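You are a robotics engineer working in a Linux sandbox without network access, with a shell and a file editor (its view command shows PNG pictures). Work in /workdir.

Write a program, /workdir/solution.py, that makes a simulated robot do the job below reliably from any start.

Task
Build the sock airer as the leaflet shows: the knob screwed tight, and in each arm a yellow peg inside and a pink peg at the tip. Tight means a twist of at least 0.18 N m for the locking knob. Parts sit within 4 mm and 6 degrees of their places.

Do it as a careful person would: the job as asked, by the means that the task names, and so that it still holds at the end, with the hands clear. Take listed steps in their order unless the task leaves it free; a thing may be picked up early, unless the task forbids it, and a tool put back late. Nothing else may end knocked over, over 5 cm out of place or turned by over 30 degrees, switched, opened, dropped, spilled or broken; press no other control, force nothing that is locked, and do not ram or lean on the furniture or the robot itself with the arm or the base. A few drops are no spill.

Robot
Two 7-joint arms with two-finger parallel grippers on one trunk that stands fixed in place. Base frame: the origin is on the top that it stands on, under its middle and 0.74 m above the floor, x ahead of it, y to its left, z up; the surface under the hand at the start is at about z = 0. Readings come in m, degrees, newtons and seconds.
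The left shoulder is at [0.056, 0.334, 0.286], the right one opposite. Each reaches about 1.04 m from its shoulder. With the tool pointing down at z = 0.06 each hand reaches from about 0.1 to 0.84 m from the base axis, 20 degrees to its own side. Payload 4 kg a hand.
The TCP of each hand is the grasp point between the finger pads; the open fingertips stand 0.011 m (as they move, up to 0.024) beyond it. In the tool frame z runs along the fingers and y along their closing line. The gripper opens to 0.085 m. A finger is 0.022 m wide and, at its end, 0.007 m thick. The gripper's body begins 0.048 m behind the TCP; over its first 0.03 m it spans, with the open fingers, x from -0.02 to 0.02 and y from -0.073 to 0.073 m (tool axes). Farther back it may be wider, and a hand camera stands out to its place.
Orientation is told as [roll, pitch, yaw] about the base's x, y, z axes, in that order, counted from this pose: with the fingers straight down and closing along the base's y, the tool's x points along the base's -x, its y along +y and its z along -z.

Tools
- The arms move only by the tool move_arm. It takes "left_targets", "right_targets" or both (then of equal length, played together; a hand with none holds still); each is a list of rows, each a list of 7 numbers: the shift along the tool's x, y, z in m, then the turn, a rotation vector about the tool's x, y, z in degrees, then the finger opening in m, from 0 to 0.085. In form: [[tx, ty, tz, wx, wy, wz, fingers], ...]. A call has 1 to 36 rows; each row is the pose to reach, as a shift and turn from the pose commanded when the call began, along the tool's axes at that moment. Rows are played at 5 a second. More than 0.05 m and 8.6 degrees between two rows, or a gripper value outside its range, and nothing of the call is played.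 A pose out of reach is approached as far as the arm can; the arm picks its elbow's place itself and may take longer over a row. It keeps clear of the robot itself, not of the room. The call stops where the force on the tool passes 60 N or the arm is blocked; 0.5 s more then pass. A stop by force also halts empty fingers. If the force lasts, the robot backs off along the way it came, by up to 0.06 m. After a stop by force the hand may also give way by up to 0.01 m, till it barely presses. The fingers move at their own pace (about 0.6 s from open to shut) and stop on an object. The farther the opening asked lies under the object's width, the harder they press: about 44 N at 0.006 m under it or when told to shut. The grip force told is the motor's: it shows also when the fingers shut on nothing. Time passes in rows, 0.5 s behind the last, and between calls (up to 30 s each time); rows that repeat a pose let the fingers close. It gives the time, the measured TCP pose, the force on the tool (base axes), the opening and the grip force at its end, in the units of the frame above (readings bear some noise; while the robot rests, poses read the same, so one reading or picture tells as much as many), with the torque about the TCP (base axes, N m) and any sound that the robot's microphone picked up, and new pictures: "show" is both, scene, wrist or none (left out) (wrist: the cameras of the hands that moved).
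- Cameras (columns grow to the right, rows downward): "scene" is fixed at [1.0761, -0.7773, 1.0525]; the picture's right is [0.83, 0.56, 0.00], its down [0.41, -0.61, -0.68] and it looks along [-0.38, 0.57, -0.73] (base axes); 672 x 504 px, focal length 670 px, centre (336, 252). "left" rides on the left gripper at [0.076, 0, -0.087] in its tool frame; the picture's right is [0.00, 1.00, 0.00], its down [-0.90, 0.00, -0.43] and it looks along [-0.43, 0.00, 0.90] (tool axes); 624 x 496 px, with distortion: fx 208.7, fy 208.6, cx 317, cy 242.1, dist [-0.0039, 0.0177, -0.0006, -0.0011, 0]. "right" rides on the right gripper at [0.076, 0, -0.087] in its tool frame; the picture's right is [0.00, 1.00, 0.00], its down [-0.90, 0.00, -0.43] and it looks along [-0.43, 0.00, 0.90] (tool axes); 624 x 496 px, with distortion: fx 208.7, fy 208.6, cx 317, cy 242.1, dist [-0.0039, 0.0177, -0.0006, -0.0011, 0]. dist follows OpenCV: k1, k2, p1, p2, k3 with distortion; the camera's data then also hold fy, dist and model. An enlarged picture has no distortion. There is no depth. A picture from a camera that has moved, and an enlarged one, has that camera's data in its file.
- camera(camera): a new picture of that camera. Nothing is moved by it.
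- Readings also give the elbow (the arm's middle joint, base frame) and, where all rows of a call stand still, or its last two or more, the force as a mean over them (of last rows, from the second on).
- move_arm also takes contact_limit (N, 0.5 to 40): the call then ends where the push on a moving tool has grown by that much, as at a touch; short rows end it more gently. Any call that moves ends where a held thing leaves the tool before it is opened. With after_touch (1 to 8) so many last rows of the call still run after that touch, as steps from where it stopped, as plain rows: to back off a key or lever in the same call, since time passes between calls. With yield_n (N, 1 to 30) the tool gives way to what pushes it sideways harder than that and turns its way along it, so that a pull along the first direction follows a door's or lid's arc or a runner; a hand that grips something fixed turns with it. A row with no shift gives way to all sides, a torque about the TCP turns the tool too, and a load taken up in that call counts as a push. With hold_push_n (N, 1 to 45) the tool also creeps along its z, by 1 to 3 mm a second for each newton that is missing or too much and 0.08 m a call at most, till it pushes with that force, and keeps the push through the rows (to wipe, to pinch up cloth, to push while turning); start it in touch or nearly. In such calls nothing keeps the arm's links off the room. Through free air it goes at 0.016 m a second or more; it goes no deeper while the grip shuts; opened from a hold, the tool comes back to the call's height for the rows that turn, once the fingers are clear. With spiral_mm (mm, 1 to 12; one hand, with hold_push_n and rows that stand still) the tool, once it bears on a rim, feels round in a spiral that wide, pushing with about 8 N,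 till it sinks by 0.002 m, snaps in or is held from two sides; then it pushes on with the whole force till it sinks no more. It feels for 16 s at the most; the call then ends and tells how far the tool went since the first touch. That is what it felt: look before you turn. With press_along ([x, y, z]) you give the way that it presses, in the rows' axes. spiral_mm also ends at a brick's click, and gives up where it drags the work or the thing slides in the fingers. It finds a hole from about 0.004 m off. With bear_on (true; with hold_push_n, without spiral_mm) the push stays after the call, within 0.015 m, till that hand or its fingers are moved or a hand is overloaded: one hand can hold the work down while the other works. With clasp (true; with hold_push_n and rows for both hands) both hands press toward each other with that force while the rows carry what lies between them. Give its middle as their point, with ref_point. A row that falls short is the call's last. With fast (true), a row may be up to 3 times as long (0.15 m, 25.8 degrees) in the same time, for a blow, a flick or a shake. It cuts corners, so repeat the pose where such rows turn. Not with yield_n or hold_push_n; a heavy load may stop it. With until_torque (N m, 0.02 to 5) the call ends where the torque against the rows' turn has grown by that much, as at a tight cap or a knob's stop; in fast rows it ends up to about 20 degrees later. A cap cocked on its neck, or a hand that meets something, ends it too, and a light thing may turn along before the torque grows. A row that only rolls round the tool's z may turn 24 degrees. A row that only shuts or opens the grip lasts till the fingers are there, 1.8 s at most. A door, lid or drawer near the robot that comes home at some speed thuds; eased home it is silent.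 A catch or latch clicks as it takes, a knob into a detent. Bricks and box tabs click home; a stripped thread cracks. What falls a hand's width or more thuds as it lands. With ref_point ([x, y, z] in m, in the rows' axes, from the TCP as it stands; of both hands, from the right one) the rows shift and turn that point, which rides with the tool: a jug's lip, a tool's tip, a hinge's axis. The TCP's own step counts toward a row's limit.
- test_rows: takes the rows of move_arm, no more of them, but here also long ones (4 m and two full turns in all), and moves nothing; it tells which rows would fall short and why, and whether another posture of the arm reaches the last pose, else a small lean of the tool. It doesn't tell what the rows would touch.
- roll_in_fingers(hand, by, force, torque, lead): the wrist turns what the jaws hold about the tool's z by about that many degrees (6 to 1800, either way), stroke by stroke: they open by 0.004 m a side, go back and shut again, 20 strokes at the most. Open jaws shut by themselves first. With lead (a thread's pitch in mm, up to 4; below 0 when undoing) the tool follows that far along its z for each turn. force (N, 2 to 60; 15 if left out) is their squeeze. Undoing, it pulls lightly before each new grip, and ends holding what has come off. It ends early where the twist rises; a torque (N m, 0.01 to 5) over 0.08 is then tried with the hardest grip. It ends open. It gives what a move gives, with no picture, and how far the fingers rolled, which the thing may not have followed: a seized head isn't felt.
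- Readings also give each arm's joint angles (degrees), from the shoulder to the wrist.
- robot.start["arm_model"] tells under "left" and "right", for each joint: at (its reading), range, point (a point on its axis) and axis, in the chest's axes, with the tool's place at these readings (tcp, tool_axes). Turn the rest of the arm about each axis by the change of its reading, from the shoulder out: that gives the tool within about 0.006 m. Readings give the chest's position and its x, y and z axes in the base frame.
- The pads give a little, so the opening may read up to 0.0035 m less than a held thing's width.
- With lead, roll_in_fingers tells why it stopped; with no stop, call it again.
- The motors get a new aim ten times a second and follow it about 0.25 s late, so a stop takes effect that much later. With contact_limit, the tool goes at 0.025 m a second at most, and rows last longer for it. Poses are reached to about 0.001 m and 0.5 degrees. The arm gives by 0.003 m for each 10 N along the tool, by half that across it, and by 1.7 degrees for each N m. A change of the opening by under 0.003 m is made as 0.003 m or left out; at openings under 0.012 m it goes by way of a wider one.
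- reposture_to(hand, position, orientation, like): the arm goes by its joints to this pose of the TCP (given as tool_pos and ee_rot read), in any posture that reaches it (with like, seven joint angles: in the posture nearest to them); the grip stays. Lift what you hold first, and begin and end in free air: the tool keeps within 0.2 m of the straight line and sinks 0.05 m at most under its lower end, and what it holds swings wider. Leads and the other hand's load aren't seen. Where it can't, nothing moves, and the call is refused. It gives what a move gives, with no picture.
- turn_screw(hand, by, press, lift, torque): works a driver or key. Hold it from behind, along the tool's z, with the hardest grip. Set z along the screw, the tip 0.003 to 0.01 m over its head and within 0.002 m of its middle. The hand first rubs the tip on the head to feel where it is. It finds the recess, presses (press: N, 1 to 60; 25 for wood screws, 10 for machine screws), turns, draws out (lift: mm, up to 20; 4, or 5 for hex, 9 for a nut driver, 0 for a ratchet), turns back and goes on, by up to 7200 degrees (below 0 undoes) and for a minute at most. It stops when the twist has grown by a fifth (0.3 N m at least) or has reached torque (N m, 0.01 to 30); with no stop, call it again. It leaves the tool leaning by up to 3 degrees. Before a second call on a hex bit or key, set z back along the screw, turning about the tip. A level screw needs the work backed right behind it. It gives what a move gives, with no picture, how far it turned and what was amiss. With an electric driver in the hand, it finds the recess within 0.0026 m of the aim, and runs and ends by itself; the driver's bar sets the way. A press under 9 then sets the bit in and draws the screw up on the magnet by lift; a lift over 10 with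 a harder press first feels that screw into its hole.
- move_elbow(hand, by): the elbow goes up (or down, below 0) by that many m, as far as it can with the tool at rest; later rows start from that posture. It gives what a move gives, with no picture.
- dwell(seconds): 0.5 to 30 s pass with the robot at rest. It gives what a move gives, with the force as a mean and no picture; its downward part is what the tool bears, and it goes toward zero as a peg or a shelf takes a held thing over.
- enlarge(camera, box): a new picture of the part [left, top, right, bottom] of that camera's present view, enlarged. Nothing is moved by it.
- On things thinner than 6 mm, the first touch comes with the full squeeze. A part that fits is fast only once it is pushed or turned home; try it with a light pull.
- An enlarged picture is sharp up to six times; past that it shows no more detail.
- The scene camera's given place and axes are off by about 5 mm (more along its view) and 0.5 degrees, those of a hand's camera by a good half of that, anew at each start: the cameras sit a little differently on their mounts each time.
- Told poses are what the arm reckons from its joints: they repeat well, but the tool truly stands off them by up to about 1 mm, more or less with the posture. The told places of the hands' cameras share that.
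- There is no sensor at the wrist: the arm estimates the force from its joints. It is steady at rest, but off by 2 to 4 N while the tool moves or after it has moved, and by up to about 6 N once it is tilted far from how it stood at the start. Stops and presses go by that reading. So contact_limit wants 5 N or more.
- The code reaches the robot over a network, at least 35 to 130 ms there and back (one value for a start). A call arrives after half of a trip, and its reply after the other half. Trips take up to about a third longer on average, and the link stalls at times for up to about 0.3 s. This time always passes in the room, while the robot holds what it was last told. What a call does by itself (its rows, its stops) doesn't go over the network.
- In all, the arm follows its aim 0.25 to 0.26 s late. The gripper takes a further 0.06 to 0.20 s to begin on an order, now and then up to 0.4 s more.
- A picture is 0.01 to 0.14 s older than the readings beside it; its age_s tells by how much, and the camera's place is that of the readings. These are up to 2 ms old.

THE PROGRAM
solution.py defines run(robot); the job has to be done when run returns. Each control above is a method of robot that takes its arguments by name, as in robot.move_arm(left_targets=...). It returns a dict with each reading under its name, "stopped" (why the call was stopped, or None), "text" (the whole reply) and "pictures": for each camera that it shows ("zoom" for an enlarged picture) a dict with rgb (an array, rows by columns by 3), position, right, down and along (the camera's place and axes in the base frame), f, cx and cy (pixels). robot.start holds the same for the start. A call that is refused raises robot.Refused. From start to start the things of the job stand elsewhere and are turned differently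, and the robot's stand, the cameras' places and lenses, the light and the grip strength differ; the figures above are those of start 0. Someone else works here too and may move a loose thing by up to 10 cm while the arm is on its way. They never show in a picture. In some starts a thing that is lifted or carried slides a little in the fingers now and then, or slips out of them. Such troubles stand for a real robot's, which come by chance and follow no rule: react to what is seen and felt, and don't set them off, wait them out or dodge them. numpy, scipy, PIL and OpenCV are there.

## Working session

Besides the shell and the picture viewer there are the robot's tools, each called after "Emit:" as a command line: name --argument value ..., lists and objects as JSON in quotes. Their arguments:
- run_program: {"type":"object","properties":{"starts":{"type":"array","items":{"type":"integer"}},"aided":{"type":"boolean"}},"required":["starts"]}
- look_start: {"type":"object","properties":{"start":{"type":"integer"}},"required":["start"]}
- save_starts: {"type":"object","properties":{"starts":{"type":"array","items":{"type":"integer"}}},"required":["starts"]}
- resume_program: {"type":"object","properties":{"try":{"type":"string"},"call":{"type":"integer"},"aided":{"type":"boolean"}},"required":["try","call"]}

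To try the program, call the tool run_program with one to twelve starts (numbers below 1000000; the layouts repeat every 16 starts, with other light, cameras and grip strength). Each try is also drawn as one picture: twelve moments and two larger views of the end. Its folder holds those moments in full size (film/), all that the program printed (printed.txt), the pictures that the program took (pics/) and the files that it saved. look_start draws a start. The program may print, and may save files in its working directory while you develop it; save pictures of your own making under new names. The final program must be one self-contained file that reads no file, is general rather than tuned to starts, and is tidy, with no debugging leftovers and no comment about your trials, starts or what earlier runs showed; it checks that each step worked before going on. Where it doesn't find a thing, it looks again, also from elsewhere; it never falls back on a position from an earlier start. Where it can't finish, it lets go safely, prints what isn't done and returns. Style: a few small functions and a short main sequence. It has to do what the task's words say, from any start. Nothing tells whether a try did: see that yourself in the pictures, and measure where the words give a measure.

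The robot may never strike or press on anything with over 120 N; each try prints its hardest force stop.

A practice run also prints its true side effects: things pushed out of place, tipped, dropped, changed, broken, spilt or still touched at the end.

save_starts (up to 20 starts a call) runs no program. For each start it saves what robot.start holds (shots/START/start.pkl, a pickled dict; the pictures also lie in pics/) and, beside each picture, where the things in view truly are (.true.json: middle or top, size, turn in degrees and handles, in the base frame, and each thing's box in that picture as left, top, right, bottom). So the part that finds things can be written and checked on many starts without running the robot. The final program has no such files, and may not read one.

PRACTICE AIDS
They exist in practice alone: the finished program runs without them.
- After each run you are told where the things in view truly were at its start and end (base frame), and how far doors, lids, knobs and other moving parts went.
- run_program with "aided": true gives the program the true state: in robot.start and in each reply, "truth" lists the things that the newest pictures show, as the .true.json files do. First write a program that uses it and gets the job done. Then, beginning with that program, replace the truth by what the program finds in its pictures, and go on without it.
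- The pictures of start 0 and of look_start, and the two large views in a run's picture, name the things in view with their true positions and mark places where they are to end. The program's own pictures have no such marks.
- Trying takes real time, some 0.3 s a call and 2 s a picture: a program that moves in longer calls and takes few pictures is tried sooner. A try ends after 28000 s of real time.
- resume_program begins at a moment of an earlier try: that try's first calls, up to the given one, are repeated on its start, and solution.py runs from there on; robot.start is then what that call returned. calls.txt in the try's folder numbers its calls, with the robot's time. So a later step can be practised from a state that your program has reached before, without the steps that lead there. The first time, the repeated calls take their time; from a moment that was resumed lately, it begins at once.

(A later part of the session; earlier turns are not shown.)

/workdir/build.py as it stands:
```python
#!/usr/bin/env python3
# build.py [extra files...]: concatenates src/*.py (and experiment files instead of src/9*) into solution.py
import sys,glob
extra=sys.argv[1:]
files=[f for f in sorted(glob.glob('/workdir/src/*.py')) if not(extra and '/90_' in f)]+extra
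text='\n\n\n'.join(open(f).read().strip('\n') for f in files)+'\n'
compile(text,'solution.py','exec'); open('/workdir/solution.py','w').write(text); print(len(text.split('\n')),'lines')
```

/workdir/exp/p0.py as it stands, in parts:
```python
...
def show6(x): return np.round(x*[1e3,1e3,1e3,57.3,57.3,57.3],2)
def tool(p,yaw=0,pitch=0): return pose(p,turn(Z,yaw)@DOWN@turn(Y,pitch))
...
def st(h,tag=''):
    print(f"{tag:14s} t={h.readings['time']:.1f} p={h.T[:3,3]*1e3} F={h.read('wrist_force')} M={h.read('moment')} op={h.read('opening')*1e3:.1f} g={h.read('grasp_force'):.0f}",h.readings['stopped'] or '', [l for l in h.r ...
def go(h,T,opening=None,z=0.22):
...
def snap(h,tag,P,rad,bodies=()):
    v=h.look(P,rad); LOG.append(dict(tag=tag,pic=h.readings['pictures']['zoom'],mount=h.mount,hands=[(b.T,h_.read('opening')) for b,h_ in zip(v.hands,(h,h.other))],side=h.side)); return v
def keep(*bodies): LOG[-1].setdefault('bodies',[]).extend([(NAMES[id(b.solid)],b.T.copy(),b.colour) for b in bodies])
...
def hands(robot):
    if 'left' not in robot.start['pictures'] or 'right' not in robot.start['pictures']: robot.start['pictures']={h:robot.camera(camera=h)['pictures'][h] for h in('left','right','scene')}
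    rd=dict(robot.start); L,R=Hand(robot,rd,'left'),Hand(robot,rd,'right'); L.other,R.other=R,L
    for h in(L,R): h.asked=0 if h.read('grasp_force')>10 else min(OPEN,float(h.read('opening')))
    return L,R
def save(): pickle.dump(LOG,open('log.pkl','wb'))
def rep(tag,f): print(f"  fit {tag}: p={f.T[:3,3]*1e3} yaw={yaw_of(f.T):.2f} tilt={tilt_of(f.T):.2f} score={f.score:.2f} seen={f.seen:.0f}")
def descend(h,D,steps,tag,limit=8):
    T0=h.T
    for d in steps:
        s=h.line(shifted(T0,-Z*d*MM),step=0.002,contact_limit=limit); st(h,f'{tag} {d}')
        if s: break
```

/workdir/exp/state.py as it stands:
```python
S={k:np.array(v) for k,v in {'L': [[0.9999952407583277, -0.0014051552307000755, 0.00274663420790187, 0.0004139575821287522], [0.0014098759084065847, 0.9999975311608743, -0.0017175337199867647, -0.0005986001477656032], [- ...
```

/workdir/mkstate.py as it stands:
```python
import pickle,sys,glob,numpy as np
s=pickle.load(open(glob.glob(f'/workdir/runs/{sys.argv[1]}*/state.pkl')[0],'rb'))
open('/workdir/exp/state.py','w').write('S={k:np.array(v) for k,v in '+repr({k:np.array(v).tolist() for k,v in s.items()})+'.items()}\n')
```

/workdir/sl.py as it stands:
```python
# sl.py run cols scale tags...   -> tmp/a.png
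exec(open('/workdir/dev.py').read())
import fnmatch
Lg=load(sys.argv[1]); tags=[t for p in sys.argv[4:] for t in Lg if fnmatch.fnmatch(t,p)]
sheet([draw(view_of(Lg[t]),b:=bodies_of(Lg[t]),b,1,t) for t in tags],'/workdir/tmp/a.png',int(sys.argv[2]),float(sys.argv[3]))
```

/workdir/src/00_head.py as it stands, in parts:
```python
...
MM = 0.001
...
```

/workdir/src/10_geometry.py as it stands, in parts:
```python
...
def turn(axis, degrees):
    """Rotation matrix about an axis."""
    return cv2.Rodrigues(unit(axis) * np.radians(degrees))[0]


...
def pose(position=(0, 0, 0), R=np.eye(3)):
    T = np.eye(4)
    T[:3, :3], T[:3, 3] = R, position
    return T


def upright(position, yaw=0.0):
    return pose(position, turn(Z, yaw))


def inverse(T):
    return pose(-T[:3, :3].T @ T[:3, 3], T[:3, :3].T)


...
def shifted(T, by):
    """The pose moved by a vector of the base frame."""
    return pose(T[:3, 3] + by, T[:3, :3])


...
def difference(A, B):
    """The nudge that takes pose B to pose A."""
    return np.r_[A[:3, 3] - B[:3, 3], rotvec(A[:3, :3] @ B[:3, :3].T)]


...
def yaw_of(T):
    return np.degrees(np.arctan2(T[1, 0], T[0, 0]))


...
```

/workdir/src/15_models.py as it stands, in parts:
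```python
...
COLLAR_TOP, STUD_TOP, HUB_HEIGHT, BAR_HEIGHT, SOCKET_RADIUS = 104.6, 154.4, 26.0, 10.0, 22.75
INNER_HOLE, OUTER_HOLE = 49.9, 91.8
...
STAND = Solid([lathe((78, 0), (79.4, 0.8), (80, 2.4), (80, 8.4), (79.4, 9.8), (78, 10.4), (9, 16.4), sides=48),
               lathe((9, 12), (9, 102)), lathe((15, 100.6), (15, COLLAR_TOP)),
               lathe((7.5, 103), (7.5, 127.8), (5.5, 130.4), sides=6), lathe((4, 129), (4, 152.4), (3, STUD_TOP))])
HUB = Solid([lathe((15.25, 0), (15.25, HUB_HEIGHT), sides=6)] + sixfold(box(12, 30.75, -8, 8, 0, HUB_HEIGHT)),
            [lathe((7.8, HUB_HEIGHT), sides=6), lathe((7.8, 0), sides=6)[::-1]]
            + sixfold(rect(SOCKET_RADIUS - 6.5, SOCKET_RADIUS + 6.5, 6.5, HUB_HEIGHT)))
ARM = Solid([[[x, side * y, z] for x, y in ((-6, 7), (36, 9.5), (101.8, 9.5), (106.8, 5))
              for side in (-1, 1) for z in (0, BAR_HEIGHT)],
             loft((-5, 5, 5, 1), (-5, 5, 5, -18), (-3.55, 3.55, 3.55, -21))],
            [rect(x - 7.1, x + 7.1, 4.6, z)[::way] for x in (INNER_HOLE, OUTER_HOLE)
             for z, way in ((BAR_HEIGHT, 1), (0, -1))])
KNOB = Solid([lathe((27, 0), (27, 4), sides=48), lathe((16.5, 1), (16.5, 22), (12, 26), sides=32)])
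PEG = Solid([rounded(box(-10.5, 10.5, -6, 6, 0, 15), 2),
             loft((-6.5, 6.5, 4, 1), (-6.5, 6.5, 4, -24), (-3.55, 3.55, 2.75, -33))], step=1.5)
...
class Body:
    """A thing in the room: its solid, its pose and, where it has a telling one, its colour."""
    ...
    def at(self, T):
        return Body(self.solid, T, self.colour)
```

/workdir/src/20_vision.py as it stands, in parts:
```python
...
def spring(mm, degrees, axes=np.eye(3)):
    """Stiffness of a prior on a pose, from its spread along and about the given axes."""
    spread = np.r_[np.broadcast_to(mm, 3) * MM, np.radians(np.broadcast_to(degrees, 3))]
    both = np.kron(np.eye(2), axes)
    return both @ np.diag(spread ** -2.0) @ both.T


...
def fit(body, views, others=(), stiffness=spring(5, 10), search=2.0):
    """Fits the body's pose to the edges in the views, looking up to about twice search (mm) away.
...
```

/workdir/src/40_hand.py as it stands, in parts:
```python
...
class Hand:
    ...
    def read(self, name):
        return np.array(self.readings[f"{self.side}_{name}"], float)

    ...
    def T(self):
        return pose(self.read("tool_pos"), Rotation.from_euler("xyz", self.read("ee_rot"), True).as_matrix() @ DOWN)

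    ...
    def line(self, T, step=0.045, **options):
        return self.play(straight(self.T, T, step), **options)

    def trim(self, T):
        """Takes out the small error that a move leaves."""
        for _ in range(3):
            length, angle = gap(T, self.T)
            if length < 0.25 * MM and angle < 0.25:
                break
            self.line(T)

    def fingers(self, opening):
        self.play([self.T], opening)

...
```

```bash
cd /workdir && cut -c1-700 runs/008_start12/printed.txt; cat runs/008_start12/calls.txt | tail -14; python3 sl.py 008 2 0.8 'knob*'
```

```text
push 1         t=246.0 p=[ 504.7 -127.5  182.4] F=[-2.8 -2.5 -2.1] M=[-0.06 -0.06 -0.22] op=33.8 g=37  []
push 2         t=246.8 p=[ 504.7 -127.5  182.4] F=[-3.8 -1.5  0.8] M=[-0.13 -0.08 -0.17] op=33.8 g=37  []
push 3         t=247.6 p=[ 504.8 -127.5  182.4] F=[-6.8  2.   7.5] M=[-0.06 -0.23 -0.16] op=33.8 g=37  []
[ 27.6  60.9 -58.2  48.8  47.9  87.8  23.2]
roll           t=311.7 p=[ 505.2 -126.4  179.8] F=[ 1.3  0.8 -0.7] M=[-0.26  0.08 -0.09] op=50.9 g=0  []
time: 311.7
left_tool_pos: [0.5052, -0.1264, 0.1798]
left_ee_rot: [0.0, -0.7, -50.8]
left_wrist_force: [1.3, 0.8, -0.7]
left_mean force: [1.29, 0.78, -0.64]
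left_moment: [-0.26, 0.08, -0.09]
left_opening: 0.0509
left_grasp_force: 0.0
left_joint angles: [29.6, 58.0, -48.1, 49.5, 39.5, 84.3, 166.5]
left_elbow: [0.3719, 0.1611, 0.513]
right_tool_pos: [0.4012, -0.4505, 0.3]
right_ee_rot: [-0.1, -0.2, -150.0]
right_wrist_force: [-0.2, -0.7, 1.0]
right_mean force: [-0.21, -0.7, 1.07]
right_moment: [0.0, -0.07, 0.07]
right_opening: 0.035
right_grasp_force: 0.1
right_joint angles: [-52.4, 11.9, -39.7,
{'stopped': None, 'time': 311.7, 'fingers rolled': 860.0, 'strokes': 6, 'truth': [{'name': 'airer stand', 'centre': [0.506, -0.126, 0.077], 'size': [0.16, 0.16, 0.154], 'yaw': 137.0, 'tilt': 0, 'foot_top_z': [0.0, 0.155]}, {'name': 'airer hub', 'centre': [0.506, -0.126, 0.118], 'size': [0.062, 0.061, 0.026], 'yaw': -103.0, 'tilt': 0, 'foot_top_z': [0.105, 0.131]}, {'name': 'airer arm', 'centre': [0.436, -0.148, 0.123], 'size': [0.113, 0.019, 0.031], 'yaw': -163.0, 'tilt': 3, 'foot_top_z': [0.105, 0.142]}, {'name': 'yellow sock peg', 'centre': [0.615, 0.129, 0.029], 'size': [0.021, 0.012, 0.048], 'yaw': 90.0, 'tilt': 0, 'foot_top_z': [0.005, 0.053]}, {'name': 'pink sock peg', 'centre': [0.615
  fit knob: p=[ 505.51 -126.98  145.47] yaw=-0.00 tilt=0.13 score=0.77 seen=298
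roll           t=371.3 p=[ 505.4 -126.3  179. ] F=[-0.1  0.1 -0.4] M=[ 0.04 -0.1  -0.08] op=50.9 g=0  []
time: 371.3
left_tool_pos: [0.5054, -0.1263, 0.179]
left_ee_rot: [-0.9, -1.1, -41.1]
left_wrist_force: [-0.1, 0.1, -0.4]
left_mean force: [-0.17, 0.16, -0.57]
left_moment: [0.04, -0.1, -0.08]
left_opening: 0.0509
left_grasp_force: 0.0
left_joint angles: [30.7, 56.0, -41.5, 50.6, 33.1, 81.4, 159.5]
left_elbow: [0.362, 0.1591, 0.5241]
right_tool_pos: [0.4012, -0.4505, 0.3]
right_ee_rot: [-0.1, -0.2, -150.0]
right_wrist_force: [-0.2, -0.6, 0.9]
right_mean force: [-0.26, -0.61, 0.84]
right_moment: [-0.03, -0.09, 0.06]
right_opening: 0.035
right_grasp_force: 0.1
right_joint angles: [-52.3, 11.8, -3
{'stopped': None, 'time': 371.3, 'fingers rolled': 710.0, 'strokes': 5, 'truth': [{'name': 'airer stand', 'centre': [0.506, -0.126, 0.077], 'size': [0.16, 0.16, 0.154], 'yaw': 137.0, 'tilt': 0, 'foot_top_z': [0.0, 0.155]}, {'name': 'airer hub', 'centre': [0.506, -0.126, 0.118], 'size': [0.062, 0.061, 0.026], 'yaw': -103.0, 'tilt': 0, 'foot_top_z': [0.105, 0.131]}, {'name': 'airer arm', 'centre': [0.436, -0.148, 0.123], 'size': [0.113, 0.019, 0.031], 'yaw': -163.0, 'tilt': 3, 'foot_top_z': [0.105, 0.142]}, {'name': 'yellow sock peg', 'centre': [0.615, 0.129, 0.029], 'size': [0.021, 0.012, 0.048], 'yaw': 90.0, 'tilt': 0, 'foot_top_z': [0.005, 0.053]}, {'name': 'pink sock peg', 'centre': [0.615
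  fit knob: p=[ 505.8  -126.89  142.91] yaw=-0.00 tilt=0.10 score=0.78 seen=297
roll           t=437.3 p=[ 505.2 -126.1  176.8] F=[ 0.4  0.4 -0.4] M=[ 0.04  0.   -0.04] op=50.9 g=0 the twist at the wrist rose to the torque asked for []
time: 437.3
left_tool_pos: [0.5052, -0.1261, 0.1768]
left_ee_rot: [0.4, 1.6, 116.8]
left_wrist_force: [0.4, 0.4, -0.4]
left_mean force: [0.5, 0.48, -0.46]
left_moment: [0.04, 0.0, -0.04]
left_opening: 0.0509
left_grasp_force: 0.1
left_joint angles: [41.7, 50.7, -8.8, 52.2, 6.2, 76.1, 14.5]
left_elbow: [0.3061, 0.1179, 0.5531]
right_tool_pos: [0.4012, -0.4505, 0.3]
right_ee_rot: [-0.1, -0.2, -150.0]
right_wrist_force: [-0.4, -0.6, 1.0]
right_mean force: [-0.39, -0.56, 0.97]
right_moment: [-0.02, -0.12, 0.08]
right_opening: 0.035
right_grasp_force: 0.0
right_joint angles: [-52.2, 11.8, -39.5, 97
{'stopped': 'the twist at the wrist rose to the torque asked for', 'time': 437.3, 'fingers rolled': 604.0, 'strokes': 6, 'truth': [{'name': 'airer stand', 'centre': [0.506, -0.126, 0.077], 'size': [0.16, 0.16, 0.154], 'yaw': 137.0, 'tilt': 0, 'foot_top_z': [0.0, 0.155]}, {'name': 'airer hub', 'centre': [0.506, -0.126, 0.118], 'size': [0.062, 0.061, 0.026], 'yaw': -103.0, 'tilt': 0, 'foot_top_z': [0.105, 0.131]}, {'name': 'airer arm', 'centre': [0.435, -0.148, 0.126], 'size': [0.113, 0.019, 0.031], 'yaw': -163.0, 'tilt': 0, 'foot_top_z': [0.11, 0.141]}, {'name': 'yellow sock peg', 'centre': [0.615, 0.129, 0.029], 'size': [0.021, 0.012, 0.048], 'yaw': 90.0, 'tilt': 0, 'foot_top_z': [0.005, 0.0
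  fit knob: p=[ 505.76 -127.11  140.99] yaw=-0.00 tilt=0.20 score=0.78 seen=299
197 245.0 s move_arm
198 245.1 s enlarge
199 245.1 s camera
200 245.2 s camera
201 245.3 s camera
202 246.0 s move_arm
203 246.8 s move_arm
204 247.6 s move_arm
205 311.7 s roll_in_fingers
206 311.7 s enlarge
207 371.3 s roll_in_fingers
208 371.3 s enlarge
209 437.3 s roll_in_fingers
210 437.3 s enlarge
```

View /workdir/tmp/a.png

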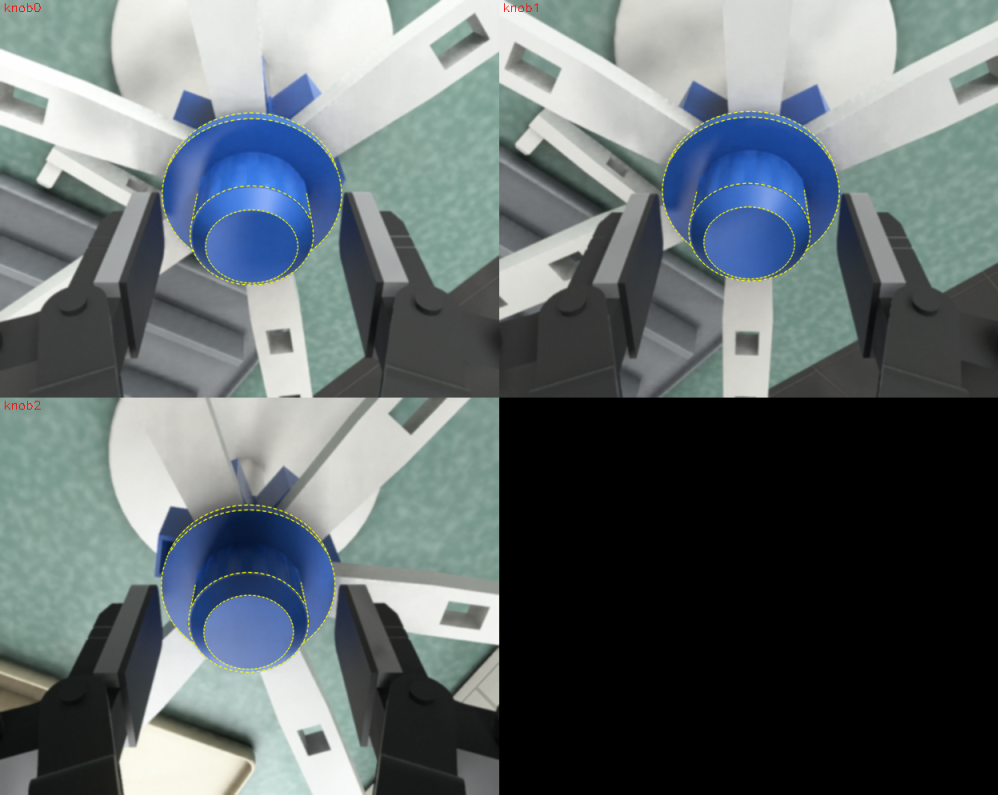

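```bash
cd /workdir && python3 mkstate.py 008 && cat > exp/p4.py <<'E'
def run(robot):
    try: main(robot)
    finally: save()
def main(robot):
    L,R=hands(robot); L.mount,R.mount=S['L'],S['R']
    stand=Body(STAND,S['stand']); hub=Body(HUB,stand.T@upright([0,0,COLLAR_TOP*MM],120),'blue')
    knob=Body(KNOB,upright([*stand.T[:2,3],.1408]),'blue'); TK=L.T
    L.line(shifted(L.T,Z*.06))
    def seat_of(k): return hub.T@upright([0,0,0],60*k)@pose([SOCKET_RADIUS*MM,0,HUB_HEIGHT*MM])
    arms={round(yaw_of(seat_of(k))/60):Body(ARM,seat_of(k)) for k in range(6)}; print({k:yaw_of(a.T) for k,a in arms.items()})
    done=[]
    for n,(p,col,a,hole,gy) in enumerate((((.615,.129),'yellow',1,INNER_HOLE,0),((.615,.173),'pink',1,OUTER_HOLE,0),((.615,.217),'yellow',2,INNER_HOLE,90),((.57,.129),'pink',2,OUTER_HOLE,90))):
        peg=Body(PEG,upright([*p,.038],90),col); G=tool([0,0,.026],gy)
        go(L,shifted(peg.T@G,Z*.06),.03 if gy==0 else .04)
        v=snap(L,f'peg{n}',peg.middle,.035); f=fit(peg,[v],(),spring((5,5,1),(1,1,5))); rep('peg',f); peg.T=f.T; keep(peg)
        L.line(peg.T@G); L.trim(peg.T@G); st(L,'at peg')
        L.fingers(0); st(L,'shut'); H=inverse(L.T)@peg.T
        L.line(shifted(L.T,Z*.01),step=.003); st(L,'pull')
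        L.line(shifted(L.T,Z*.06)); st(L,'lifted')
        arm=arms[a]; seat=lambda: arm.T@pose([hole*MM,0,BAR_HEIGHT*MM])
        over=shifted(seat()@inverse(H),Z*.042)
        go(L,over,z=.25); print(L.read('joint angles'))
        v=snap(L,f'pegover{n}',(L.T@H)[:3,3]+[0,0,-.02],.05)
        f=fit(peg.at(L.T@H),[v],[arm],spring(2,3)); rep('held',f); keep(peg.at(f.T)); print(show6(difference(inverse(L.T)@f.T,H))); H=inverse(L.T)@f.T
        f=fit(arm,[v],[peg.at(f.T),knob,hub,*done],spring((2,2,.7),(.5,.5,1)),2.); rep('arm',f); print(show6(difference(f.T,arm.T))); arm.T=f.T; keep(arm)
        over=shifted(seat()@inverse(H),Z*.035)
        L.line(over); L.trim(over); st(L,'over')
        descend(L,-Z,(4,8,12,16,22,28,32,34,35,36,37) if n<2 else (16,),'peg')
        L.fingers(.03 if gy==0 else .04); st(L,'open'); L.line(shifted(L.T,Z*.05))
        v=snap(L,f'pegdone{n}',seat()[:3,3],.04); f=fit(peg.at(seat()),[v],[arm,knob,hub,*done],spring(2,3),2.); rep('peg',f); peg.T=f.T; keep(peg); print(show6(difference(f.T,seat()))); done.append(peg)
    TK=tool([*stand.T[:2,3],.176],-120)
    go(L,shifted(TK,Z*.04),.05); L.line(TK); L.trim(TK); st(L,'knob'); L.fingers(0); st(L,'shut'); T0=L.T
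    for a in (3,6,9,12,15,20,25,30,40,50):
        L.line(T0@pose(R=turn(Z,a))); st(L,f'turn {a} {yaw_of(L.T)-yaw_of(T0):.1f}')
    L.fingers(.05); st(L,'open')
E
python3 build.py exp/p0.py exp/state.py exp/p4.py
```

```text
695 lines
```

Emit:
resume_program --try "008_start12" --call 210

```text
start 12: the program ran to its end; ended at 548 s after 106 calls; force stops 0; side effects: none; picture: runs/009_start12/film.png
truly, at the start (base frame, m): airer stand middle [0.505, -0.126, 0.077], turned 137.0 degrees; airer hub middle [0.452, 0.119, 0.017], turned -126.0 degrees; airer arm middle [0.636, -0.363, 0.023], turned 99.0 degrees; yellow sock peg middle [0.615, 0.129, 0.029], turned 90.0 degrees; pink sock peg middle [0.615, 0.173, 0.029], turned 90.0 degrees; airer arm middle [0.591, -0.37, 0.023], turned 99.0 degrees; yellow sock peg middle [0.615, 0.217, 0.029], turned 90.0 degrees; pink sock peg middle [0.607, 0.372, 0.024], turned -70.0 degrees; airer arm middle [0.546, -0.377, 0.023], turned 99.0 degrees; yellow sock peg middle [0.57, 0.173, 0.029], turned 90.0 degrees; pink sock peg middle [0.57, 0.129, 0.029], turned 90.0 degrees; airer arm middle [0.502, -0.254, 0.01], turned 4.0 degrees; yellow sock peg middle [0.556, 0.369, 0.024], turned -77.0 degrees; pink sock peg middle [0.57, 0.217, 0.029], turned 90.0 degrees; airer arm middle [0.455, -0.392, 0.023], turned 99.0 degrees; yellow sock peg middle [0.523, 0.096, 0.028], turned 121.0 degrees
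truly, at the end (base frame, m): airer stand middle [0.504, -0.127, 0.077], turned 133.0 degrees; airer hub middle [0.505, -0.126, 0.118], turned -106.0 degrees; airer arm middle [0.433, -0.143, 0.125], turned -166.0 degrees; yellow sock peg middle [0.526, -0.056, 0.155], turned 75.0 degrees; pink sock peg middle [0.537, -0.016, 0.132], turned 74.0 degrees; airer arm middle [0.483, -0.197, 0.125], turned -106.0 degrees; yellow sock peg middle [0.455, -0.074, 0.157], turned 134.0 degrees; pink sock peg middle [0.607, 0.372, 0.024], turned -70.0 degrees; airer arm middle [0.454, -0.073, 0.125], turned 134.0 degrees; yellow sock peg middle [0.569, 0.174, 0.029], turned 90.0 degrees; pink sock peg middle [0.426, -0.043, 0.158], turned 134.0 degrees; airer arm middle [0.502, -0.254, 0.01], turned 4.0 degrees; yellow sock peg middle [0.556, 0.369, 0.024], turned -77.0 degrees; pink sock peg middle [0.569, 0.217, 0.029], turned 90.0 degrees; airer arm middle [0.555, -0.18, 0.126], turned -46.0 degrees; yellow sock peg middle [0.522, 0.096, 0.028], turned 121.0 degrees
0 tilt=0.07 score=0.38 seen=104
at peg         t=517.7 p=[569.9 128.5  64. ] F=[1.1 0.8 0.6] M=[-0.13  0.05 -0.16] op=39.5 g=0  []
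shut           t=518.7 p=[569.9 128.4  64. ] F=[1.8 0.2 0.1] M=[ 0.04  0.12 -0.18] op=20.9 g=38  []
pull           t=520.0 p=[570.3 129.2  74. ] F=[ 0.2 -0.7 -0.5] M=[ 0.03 -0.08 -0.07] op=20.9 g=36  []
lifted         t=521.0 p=[570.1 129.7 134.2] F=[-0.1 -0.3 -0.6] M=[ 0.04 -0.19 -0.12] op=20.9 g=37  []
[ 52.4  33.8  10.6  78.   -6.2  69.1 -88.3]
  fit held: p=[421.7  -49.69 183.8 ] yaw=136.72 tilt=0.16 score=0.80 seen=83
[-0.62 -0.06  0.49  0.06  0.16  0.27]
  fit arm: p=[ 489.   -110.8   131.23] yaw=136.90 tilt=0.06 score=0.77 seen=249
[-0.21 -0.05  0.02  0.01 -0.01 -0.06]
over           t=526.8 p=[422.7 -47.2 202.6] F=[ 0.5 -0.9 -0.9] M=[ 0.02 -0.05 -0.08] op=20.9 g=37  []
peg 16         t=529.1 p=[422.  -47.2 190.3] F=[-2.3  1.3  6.8] M=[ 0.16 -0.02 -0.13] op=20.9 g=37  []
open           t=530.5 p=[422.  -47.1 190. ] F=[ 0.9 -0.5  0.6] M=[ 0.16  0.09 -0.14] op=39.5 g=0  []
  fit peg: p=[421.72 -48.42 141.19] yaw=136.83 tilt=1.01 score=0.23 seen=75
[-0.25 -0.33 -0.13 -0.61  0.81 -0.07]
knob           t=536.5 p=[ 505.6 -126.7  176.2] F=[1.3 0.1 0.4] M=[-0.14 -0.07 -0.06] op=49.8 g=0  []
shut           t=537.6 p=[ 505.6 -126.5  175.8] F=[1.3 0.1 0.8] M=[-0.08 -0.08 -0.13] op=33.1 g=37  []
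turn 3 -2.6    t=538.4 p=[ 505.7 -126.3  175.8] F=[ 0.2 -0.4  0.6] M=[ 0.1  -0.16  0.1 ] op=32.7 g=37  []
turn 6 -6.0    t=539.3 p=[ 505.6 -126.5  175.8] F=[ 1.2 -0.1  0.3] M=[ 0.02 -0.04  0.19] op=32.7 g=37  []
turn 9 -8.6    t=540.0 p=[ 505.5 -126.5  175.8] F=[ 1.1 -0.8  0.9] M=[ 0.09 -0.06  0.24] op=32.7 g=37  []
turn 12 -12.2  t=540.8 p=[ 505.6 -126.5  175.8] F=[-0.5 -0.3 -0.1] M=[-0.06 -0.12  0.47] op=32.7 g=37  []
turn 15 -14.7  t=541.6 p=[ 505.6 -126.6  175.7] F=[ 0.1 -0.2  0.5] M=[-0.05 -0.06  0.48] op=33.1 g=37  []
turn 20 -19.7  t=542.3 p=[ 505.7 -126.5  175.7] F=[-0.7  0.3  0. ] M=[-0.15 -0.29  0.42] op=33.1 g=37  []
turn 25 -25.2  t=543.1 p=[ 505.4 -126.6  175.8] F=[0.1 0.2 0.5] M=[-0.18 -0.04  0.52] op=33.1 g=37  []
turn 30 -30.2  t=543.9 p=[ 505.8 -126.1  175.7] F=[ 2.1 -0.7  0.2] M=[0.09 0.   0.5 ] op=33.4 g=37  []
turn 40 -40.4  t=544.8 p=[ 504.9 -126.9  175.8] F=[-1.8  2.2  0.3] M=[-0.03 -0.28  0.37] op=33.8 g=37  []
turn 50 -50.3  t=546.5 p=[ 506.2 -126.8  175.9] F=[ 1.  -0.5  0.2] M=[ 0.13 -0.06 -0.06] op=33.1 g=37  []
open           t=548.3 p=[ 506.2 -126.8  175.8] F=[ 0.5 -0.4  0.1] M=[ 0.08 -0.05 -0.05] op=50.5 g=0  []
```

```bash
cd /workdir && cut -c1-220 runs/009_start12/printed.txt | head -80; python3 sl.py 009 4 0.6 'peg*'
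```

```text
{-2: np.float64(-102.46616763413088), -1: np.float64(-42.46616711584322), 0: np.float64(17.533834671560957), 1: np.float64(77.53383236586912), 2: np.float64(137.53383288415677), -3: np.float64(-162.46616532843905)}
  fit peg: p=[615.06 128.23  37.55] yaw=89.96 tilt=0.25 score=0.64 seen=93
at peg         t=444.6 p=[615.4 128.7  63.6] F=[ 0.  -0.5  0. ] M=[ 0.16 -0.12 -0.15] op=30.0 g=0  []
shut           t=445.8 p=[615.3 128.6  63.6] F=[-0.2 -0.6  0.4] M=[ 0.11 -0.18 -0.12] op=12.2 g=37  []
pull           t=447.1 p=[615.2 128.5  74.1] F=[ 0.8  0.5 -0.4] M=[ 0.    0.   -0.11] op=12.2 g=37  []
lifted         t=448.1 p=[615.4 129.  133.3] F=[ 0.8  0.4 -1. ] M=[-0.1   0.04 -0.1 ] op=12.2 g=36  []
[ 31.8  45.4 -18.3  58.2  13.2  77.9  54.7]
  fit held: p=[520.44 -55.46 182.48] yaw=77.67 tilt=2.67 score=0.62 seen=52
[-0.62 -0.83  1.57  0.1  -2.73 -0.29]
  fit arm: p=[ 511.12 -104.47  131.  ] yaw=77.03 tilt=0.12 score=0.85 seen=148
[ 1.33  0.18  0.33  0.12 -0.02 -0.5 ]
over           t=452.9 p=[522.2 -54.8 203.6] F=[ 1.  -0.3 -0.2] M=[-0.17 -0.14 -0.12] op=12.2 g=36  []
peg 4          t=454.2 p=[522.4 -55.  199.7] F=[ 0.6 -0.7 -0.5] M=[ 0.1   0.01 -0.1 ] op=12.2 g=37  []
peg 8          t=455.3 p=[521.9 -54.1 196.3] F=[ 0.1  0.4 -0.7] M=[-0.03 -0.09 -0.07] op=12.2 g=37  []
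peg 12         t=456.5 p=[522.  -54.6 194.1] F=[0.2 2.8 5.1] M=[ 0.09  0.14 -0.11] op=12.2 g=37  []
peg 16         t=458.3 p=[522.6 -54.2 191.6] F=[2.3 1.7 0.7] M=[-0.05 -0.1  -0.12] op=12.2 g=37 stopped in row 4 (left hand): the force on the tool changed by as much as was asked; the commanded pose now lies on the row'
open           t=459.5 p=[522.6 -55.3 191.6] F=[0.2 0.4 0. ] M=[-0.19  0.01 -0.07] op=30.0 g=0  []
  fit peg: p=[522.9  -53.23 141.42] yaw=79.43 tilt=0.70 score=0.32 seen=73
[ 0.59  2.63  0.31 -0.6   0.53  2.4 ]
  fit peg: p=[615.27 172.05  37.9 ] yaw=89.89 tilt=0.13 score=0.53 seen=93
at peg         t=466.4 p=[615.5 172.5  63.3] F=[ 0.5 -0.3  0.5] M=[-0.09 -0.02 -0.16] op=30.0 g=0  []
shut           t=467.6 p=[615.5 172.5  63.2] F=[0.7 0.  0.3] M=[-0.16 -0.07 -0.08] op=12.2 g=37  []
pull           t=469.0 p=[615.  172.6  73.4] F=[ 0.9  0.  -0.9] M=[ 0.11 -0.11 -0.15] op=12.2 g=37  []
lifted         t=470.7 p=[615.1 172.3 133.2] F=[0.5 0.  0.2] M=[-0.06 -0.11 -0.17] op=12.2 g=37  []
[ 26.9  43.8 -19.6  62.1  13.7  76.6  58.1]
  fit held: p=[532.16 -14.82 182.8 ] yaw=77.62 tilt=0.56 score=0.57 seen=77
[-0.05 -0.7  -0.1  -0.26 -0.31 -0.43]
  fit arm: p=[ 511.34 -104.63  131.22] yaw=76.98 tilt=0.26 score=0.97 seen=135
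[ 0.22 -0.16  0.22  0.13 -0.03 -0.06]
over           t=477.0 p=[531.4 -14.7 201.8] F=[ 0.8 -0.6 -0.3] M=[-0.02 -0.02 -0.23] op=12.2 g=37  []
peg 4          t=478.2 p=[532.  -14.9 197.9] F=[ 0.6  0.5 -0.5] M=[-0.22 -0.13 -0.23] op=12.2 g=37  []
peg 8          t=479.3 p=[531.  -14.4 193.8] F=[-0.1 -0.1  0.6] M=[ 0.02 -0.26 -0.09] op=12.2 g=37  []
peg 12         t=480.5 p=[531.3 -14.7 192. ] F=[-1.7  1.5  4.2] M=[ 0.13 -0.23 -0.15] op=12.2 g=37  []
peg 16         t=481.9 p=[531.6 -14.7 189.6] F=[-0.4  1.5  9.8] M=[ 0.26 -0.11 -0.07] op=12.2 g=37  []
peg 22         t=483.4 p=[532.  -14.5 180.2] F=[-1.2  2.7  9.4] M=[ 0.1  -0.04 -0.06] op=12.2 g=37  []
peg 28         t=484.8 p=[532.1 -15.  173.3] F=[0.1 3.4 9.9] M=[ 0.11  0.05 -0.03] op=12.2 g=37  []
peg 32         t=485.8 p=[531.7 -14.4 170. ] F=[2.1 1.5 9.4] M=[ 0.04 -0.01  0.  ] op=12.2 g=37  []
peg 34         t=486.7 p=[531.8 -14.9 167.9] F=[ 0.6  1.4 10.3] M=[-0.02 -0.16  0.03] op=12.2 g=36  []
peg 35         t=487.5 p=[531.8 -14.4 167.2] F=[1.7 1.7 9.2] M=[-0.13 -0.01  0.  ] op=12.2 g=37  []
peg 36         t=488.2 p=[531.8 -14.6 165.8] F=[1.9 2.1 9.4] M=[-0.03 -0.12  0.01] op=12.2 g=36  []
peg 37         t=489.0 p=[531.9 -14.8 165.4] F=[1.8 1.7 8.9] M=[-0.14 -0.28  0.  ] op=12.2 g=37  []
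open           t=490.4 p=[531.8 -14.8 164.9] F=[0.2 0.6 0. ] M=[-0.14  0.02 -0.06] op=30.0 g=0  []
  fit peg: p=[531.95 -15.4  141.63] yaw=76.57 tilt=0.85 score=0.68 seen=75
[-0.06 -0.17 -0.   -0.05  0.89 -0.41]
  fit peg: p=[615.5  216.31  37.52] yaw=89.72 tilt=0.21 score=0.53 seen=105
at peg         t=498.9 p=[615.2 216.1  63.5] F=[-0.4 -0.2  0.9] M=[ 0.1  -0.24 -0.08] op=39.9 g=0  []
shut           t=500.0 p=[615.2 216.2  63.6] F=[-0.4 -0.4  1.1] M=[ 0.12 -0.25 -0.09] op=20.9 g=37  []
pull           t=501.4 p=[614.5 216.4  73.6] F=[-0.1 -0.3  0. ] M=[-0.08 -0.17 -0.07] op=20.9 g=37  []
lifted         t=502.3 p=[615.4 216.8 133.6] F=[-0.3  0.8 -0.9] M=[ 0.   -0.03 -0.1 ] op=20.9 g=37  []
[ 52.5  39.3  12.3  68.1  -8.   73.3 -87.8]
  fit held: p=[451.89 -80.55 183.8 ] yaw=137.33 tilt=0.21 score=0.71 seen=84
[-0.71  0.38  0.12  0.12 -0.01  0.09]
  fit arm: p=[ 489.21 -110.75  131.21] yaw=136.97 tilt=0.05 score=0.82 seen=347
[ 1.11  0.75  0.55  0.05  0.05 -0.57]
over           t=508.5 p=[452.3 -75.9 202.5] F=[ 0.4  0.4 -0.4] M=[-0.11 -0.02 -0.07] op=20.9 g=37  []
peg 16         t=510.9 p=[452.4 -76.3 190.8] F=[-0.7  1.3  6. ] M=[ 0.05  0.13 -0.14] op=20.9 g=37  []
open           t=512.4 p=[452.4 -76.2 190.8] F=[ 0.5 -0.3 -0.1] M=[-0.04 -0.04 -0.15] op=39.5 g=0  []
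  fit peg: p=[451.88 -77.75 142.14] yaw=137.00 tilt=0.24 score=0.19 seen=75
[-0.86 -1.04  0.88  0.1  -0.23  0.04]
  fit peg: p=[569.99 128.39  37.88] yaw=89.90 tilt=0.07 score=0.38 seen=104
at peg         t=517.7 p=[569.9 128.5  64. ] F=[1.1 0.8 0.6] M=[-0.13  0.05 -0.16] op=39.5 g=0  []
shut           t=518.7 p=[569.9 128.4  64. ] F=[1.8 0.2 0.1] M=[ 0.04  0.12 -0.18] op=20.9 g=38  []
pull           t=520.0 p=[570.3 129.2  74. ] F=[ 0.2 -0.7 -0.5] M=[ 0.03 -0.08 -0.07] op=20.9 g=36  []
lifted         t=521.0 p=[570.1 129.7 134.2] F=[-0.1 -0.3 -0.6] M=[ 0.04 -0.19 -0.12] op=20.9 g=37  []
[ 52.4  33.8  10.6  78.   -6.2  69.1 -88.3]
  fit held: p=[421.7  -49.69 183.8 ] yaw=136.72 tilt=0.16 score=0.80 seen=83
[-0.62 -0.06  0.49  0.06  0.16  0.27]
  fit arm: p=[ 489.   -110.8   131.23] yaw=136.90 tilt=0.06 score=0.77 seen=249
[-0.21 -0.05  0.02  0.01 -0.01 -0.06]
over           t=526.8 p=[422.7 -47.2 202.6] F=[ 0.5 -0.9 -0.9] M=[ 0.02 -0.05 -0.08] op=20.9 g=37  []
peg 16         t=529.1 p=[422.  -47.2 190.3] F=[-2.3  1.3  6.8] M=[ 0.16 -0.02 -0.13] op=20.9 g=37  []
open           t=530.5 p=[422.  -47.1 190. ] F=[ 0.9 -0.5  0.6] M=[ 0.16  0.09 -0.14] op=39.5 g=0  []
  fit peg: p=[421.72 -48.42 141.19] yaw=136.83 tilt=1.01 score=0.23 seen=75
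[-0.25 -0.33 -0.13 -0.61  0.81 -0.07]
knob           t=536.5 p=[ 505.6 -126.7  176.2] F=[1.3 0.1 0.4] M=[-0.14 -0.07 -0.06] op=49.8 g=0  []
shut           t=537.6 p=[ 505.6 -126.5  175.8] F=[1.3 0.1 0.8] M=[-0.08 -0.08 -0.13] op=33.1 g=37  []
turn 3 -2.6    t=538.4 p=[ 505.7 -126.3  175.8] F=[ 0.2 -0.4  0.6] M=[ 0.1  -0.16  0.1 ] op=32.7 g=37  []
turn 6 -6.0    t=539.3 p=[ 505.6 -126.5  175.8] F=[ 1.2 -0.1  0.3] M=[ 0.02 -0.04  0.19] op=32.7 g=37  []
turn 9 -8.6    t=540.0 p=[ 505.5 -126.5  175.8] F=[ 1.1 -0.8  0.9] M=[ 0.09 -0.06  0.24] op=32.7 g=37  []
turn 12 -12.2  t=540.8 p=[ 505.6 -126.5  175.8] F=[-0.5 -0.3 -0.1] M=[-0.06 -0.12  0.47] op=32.7 g=37  []
```

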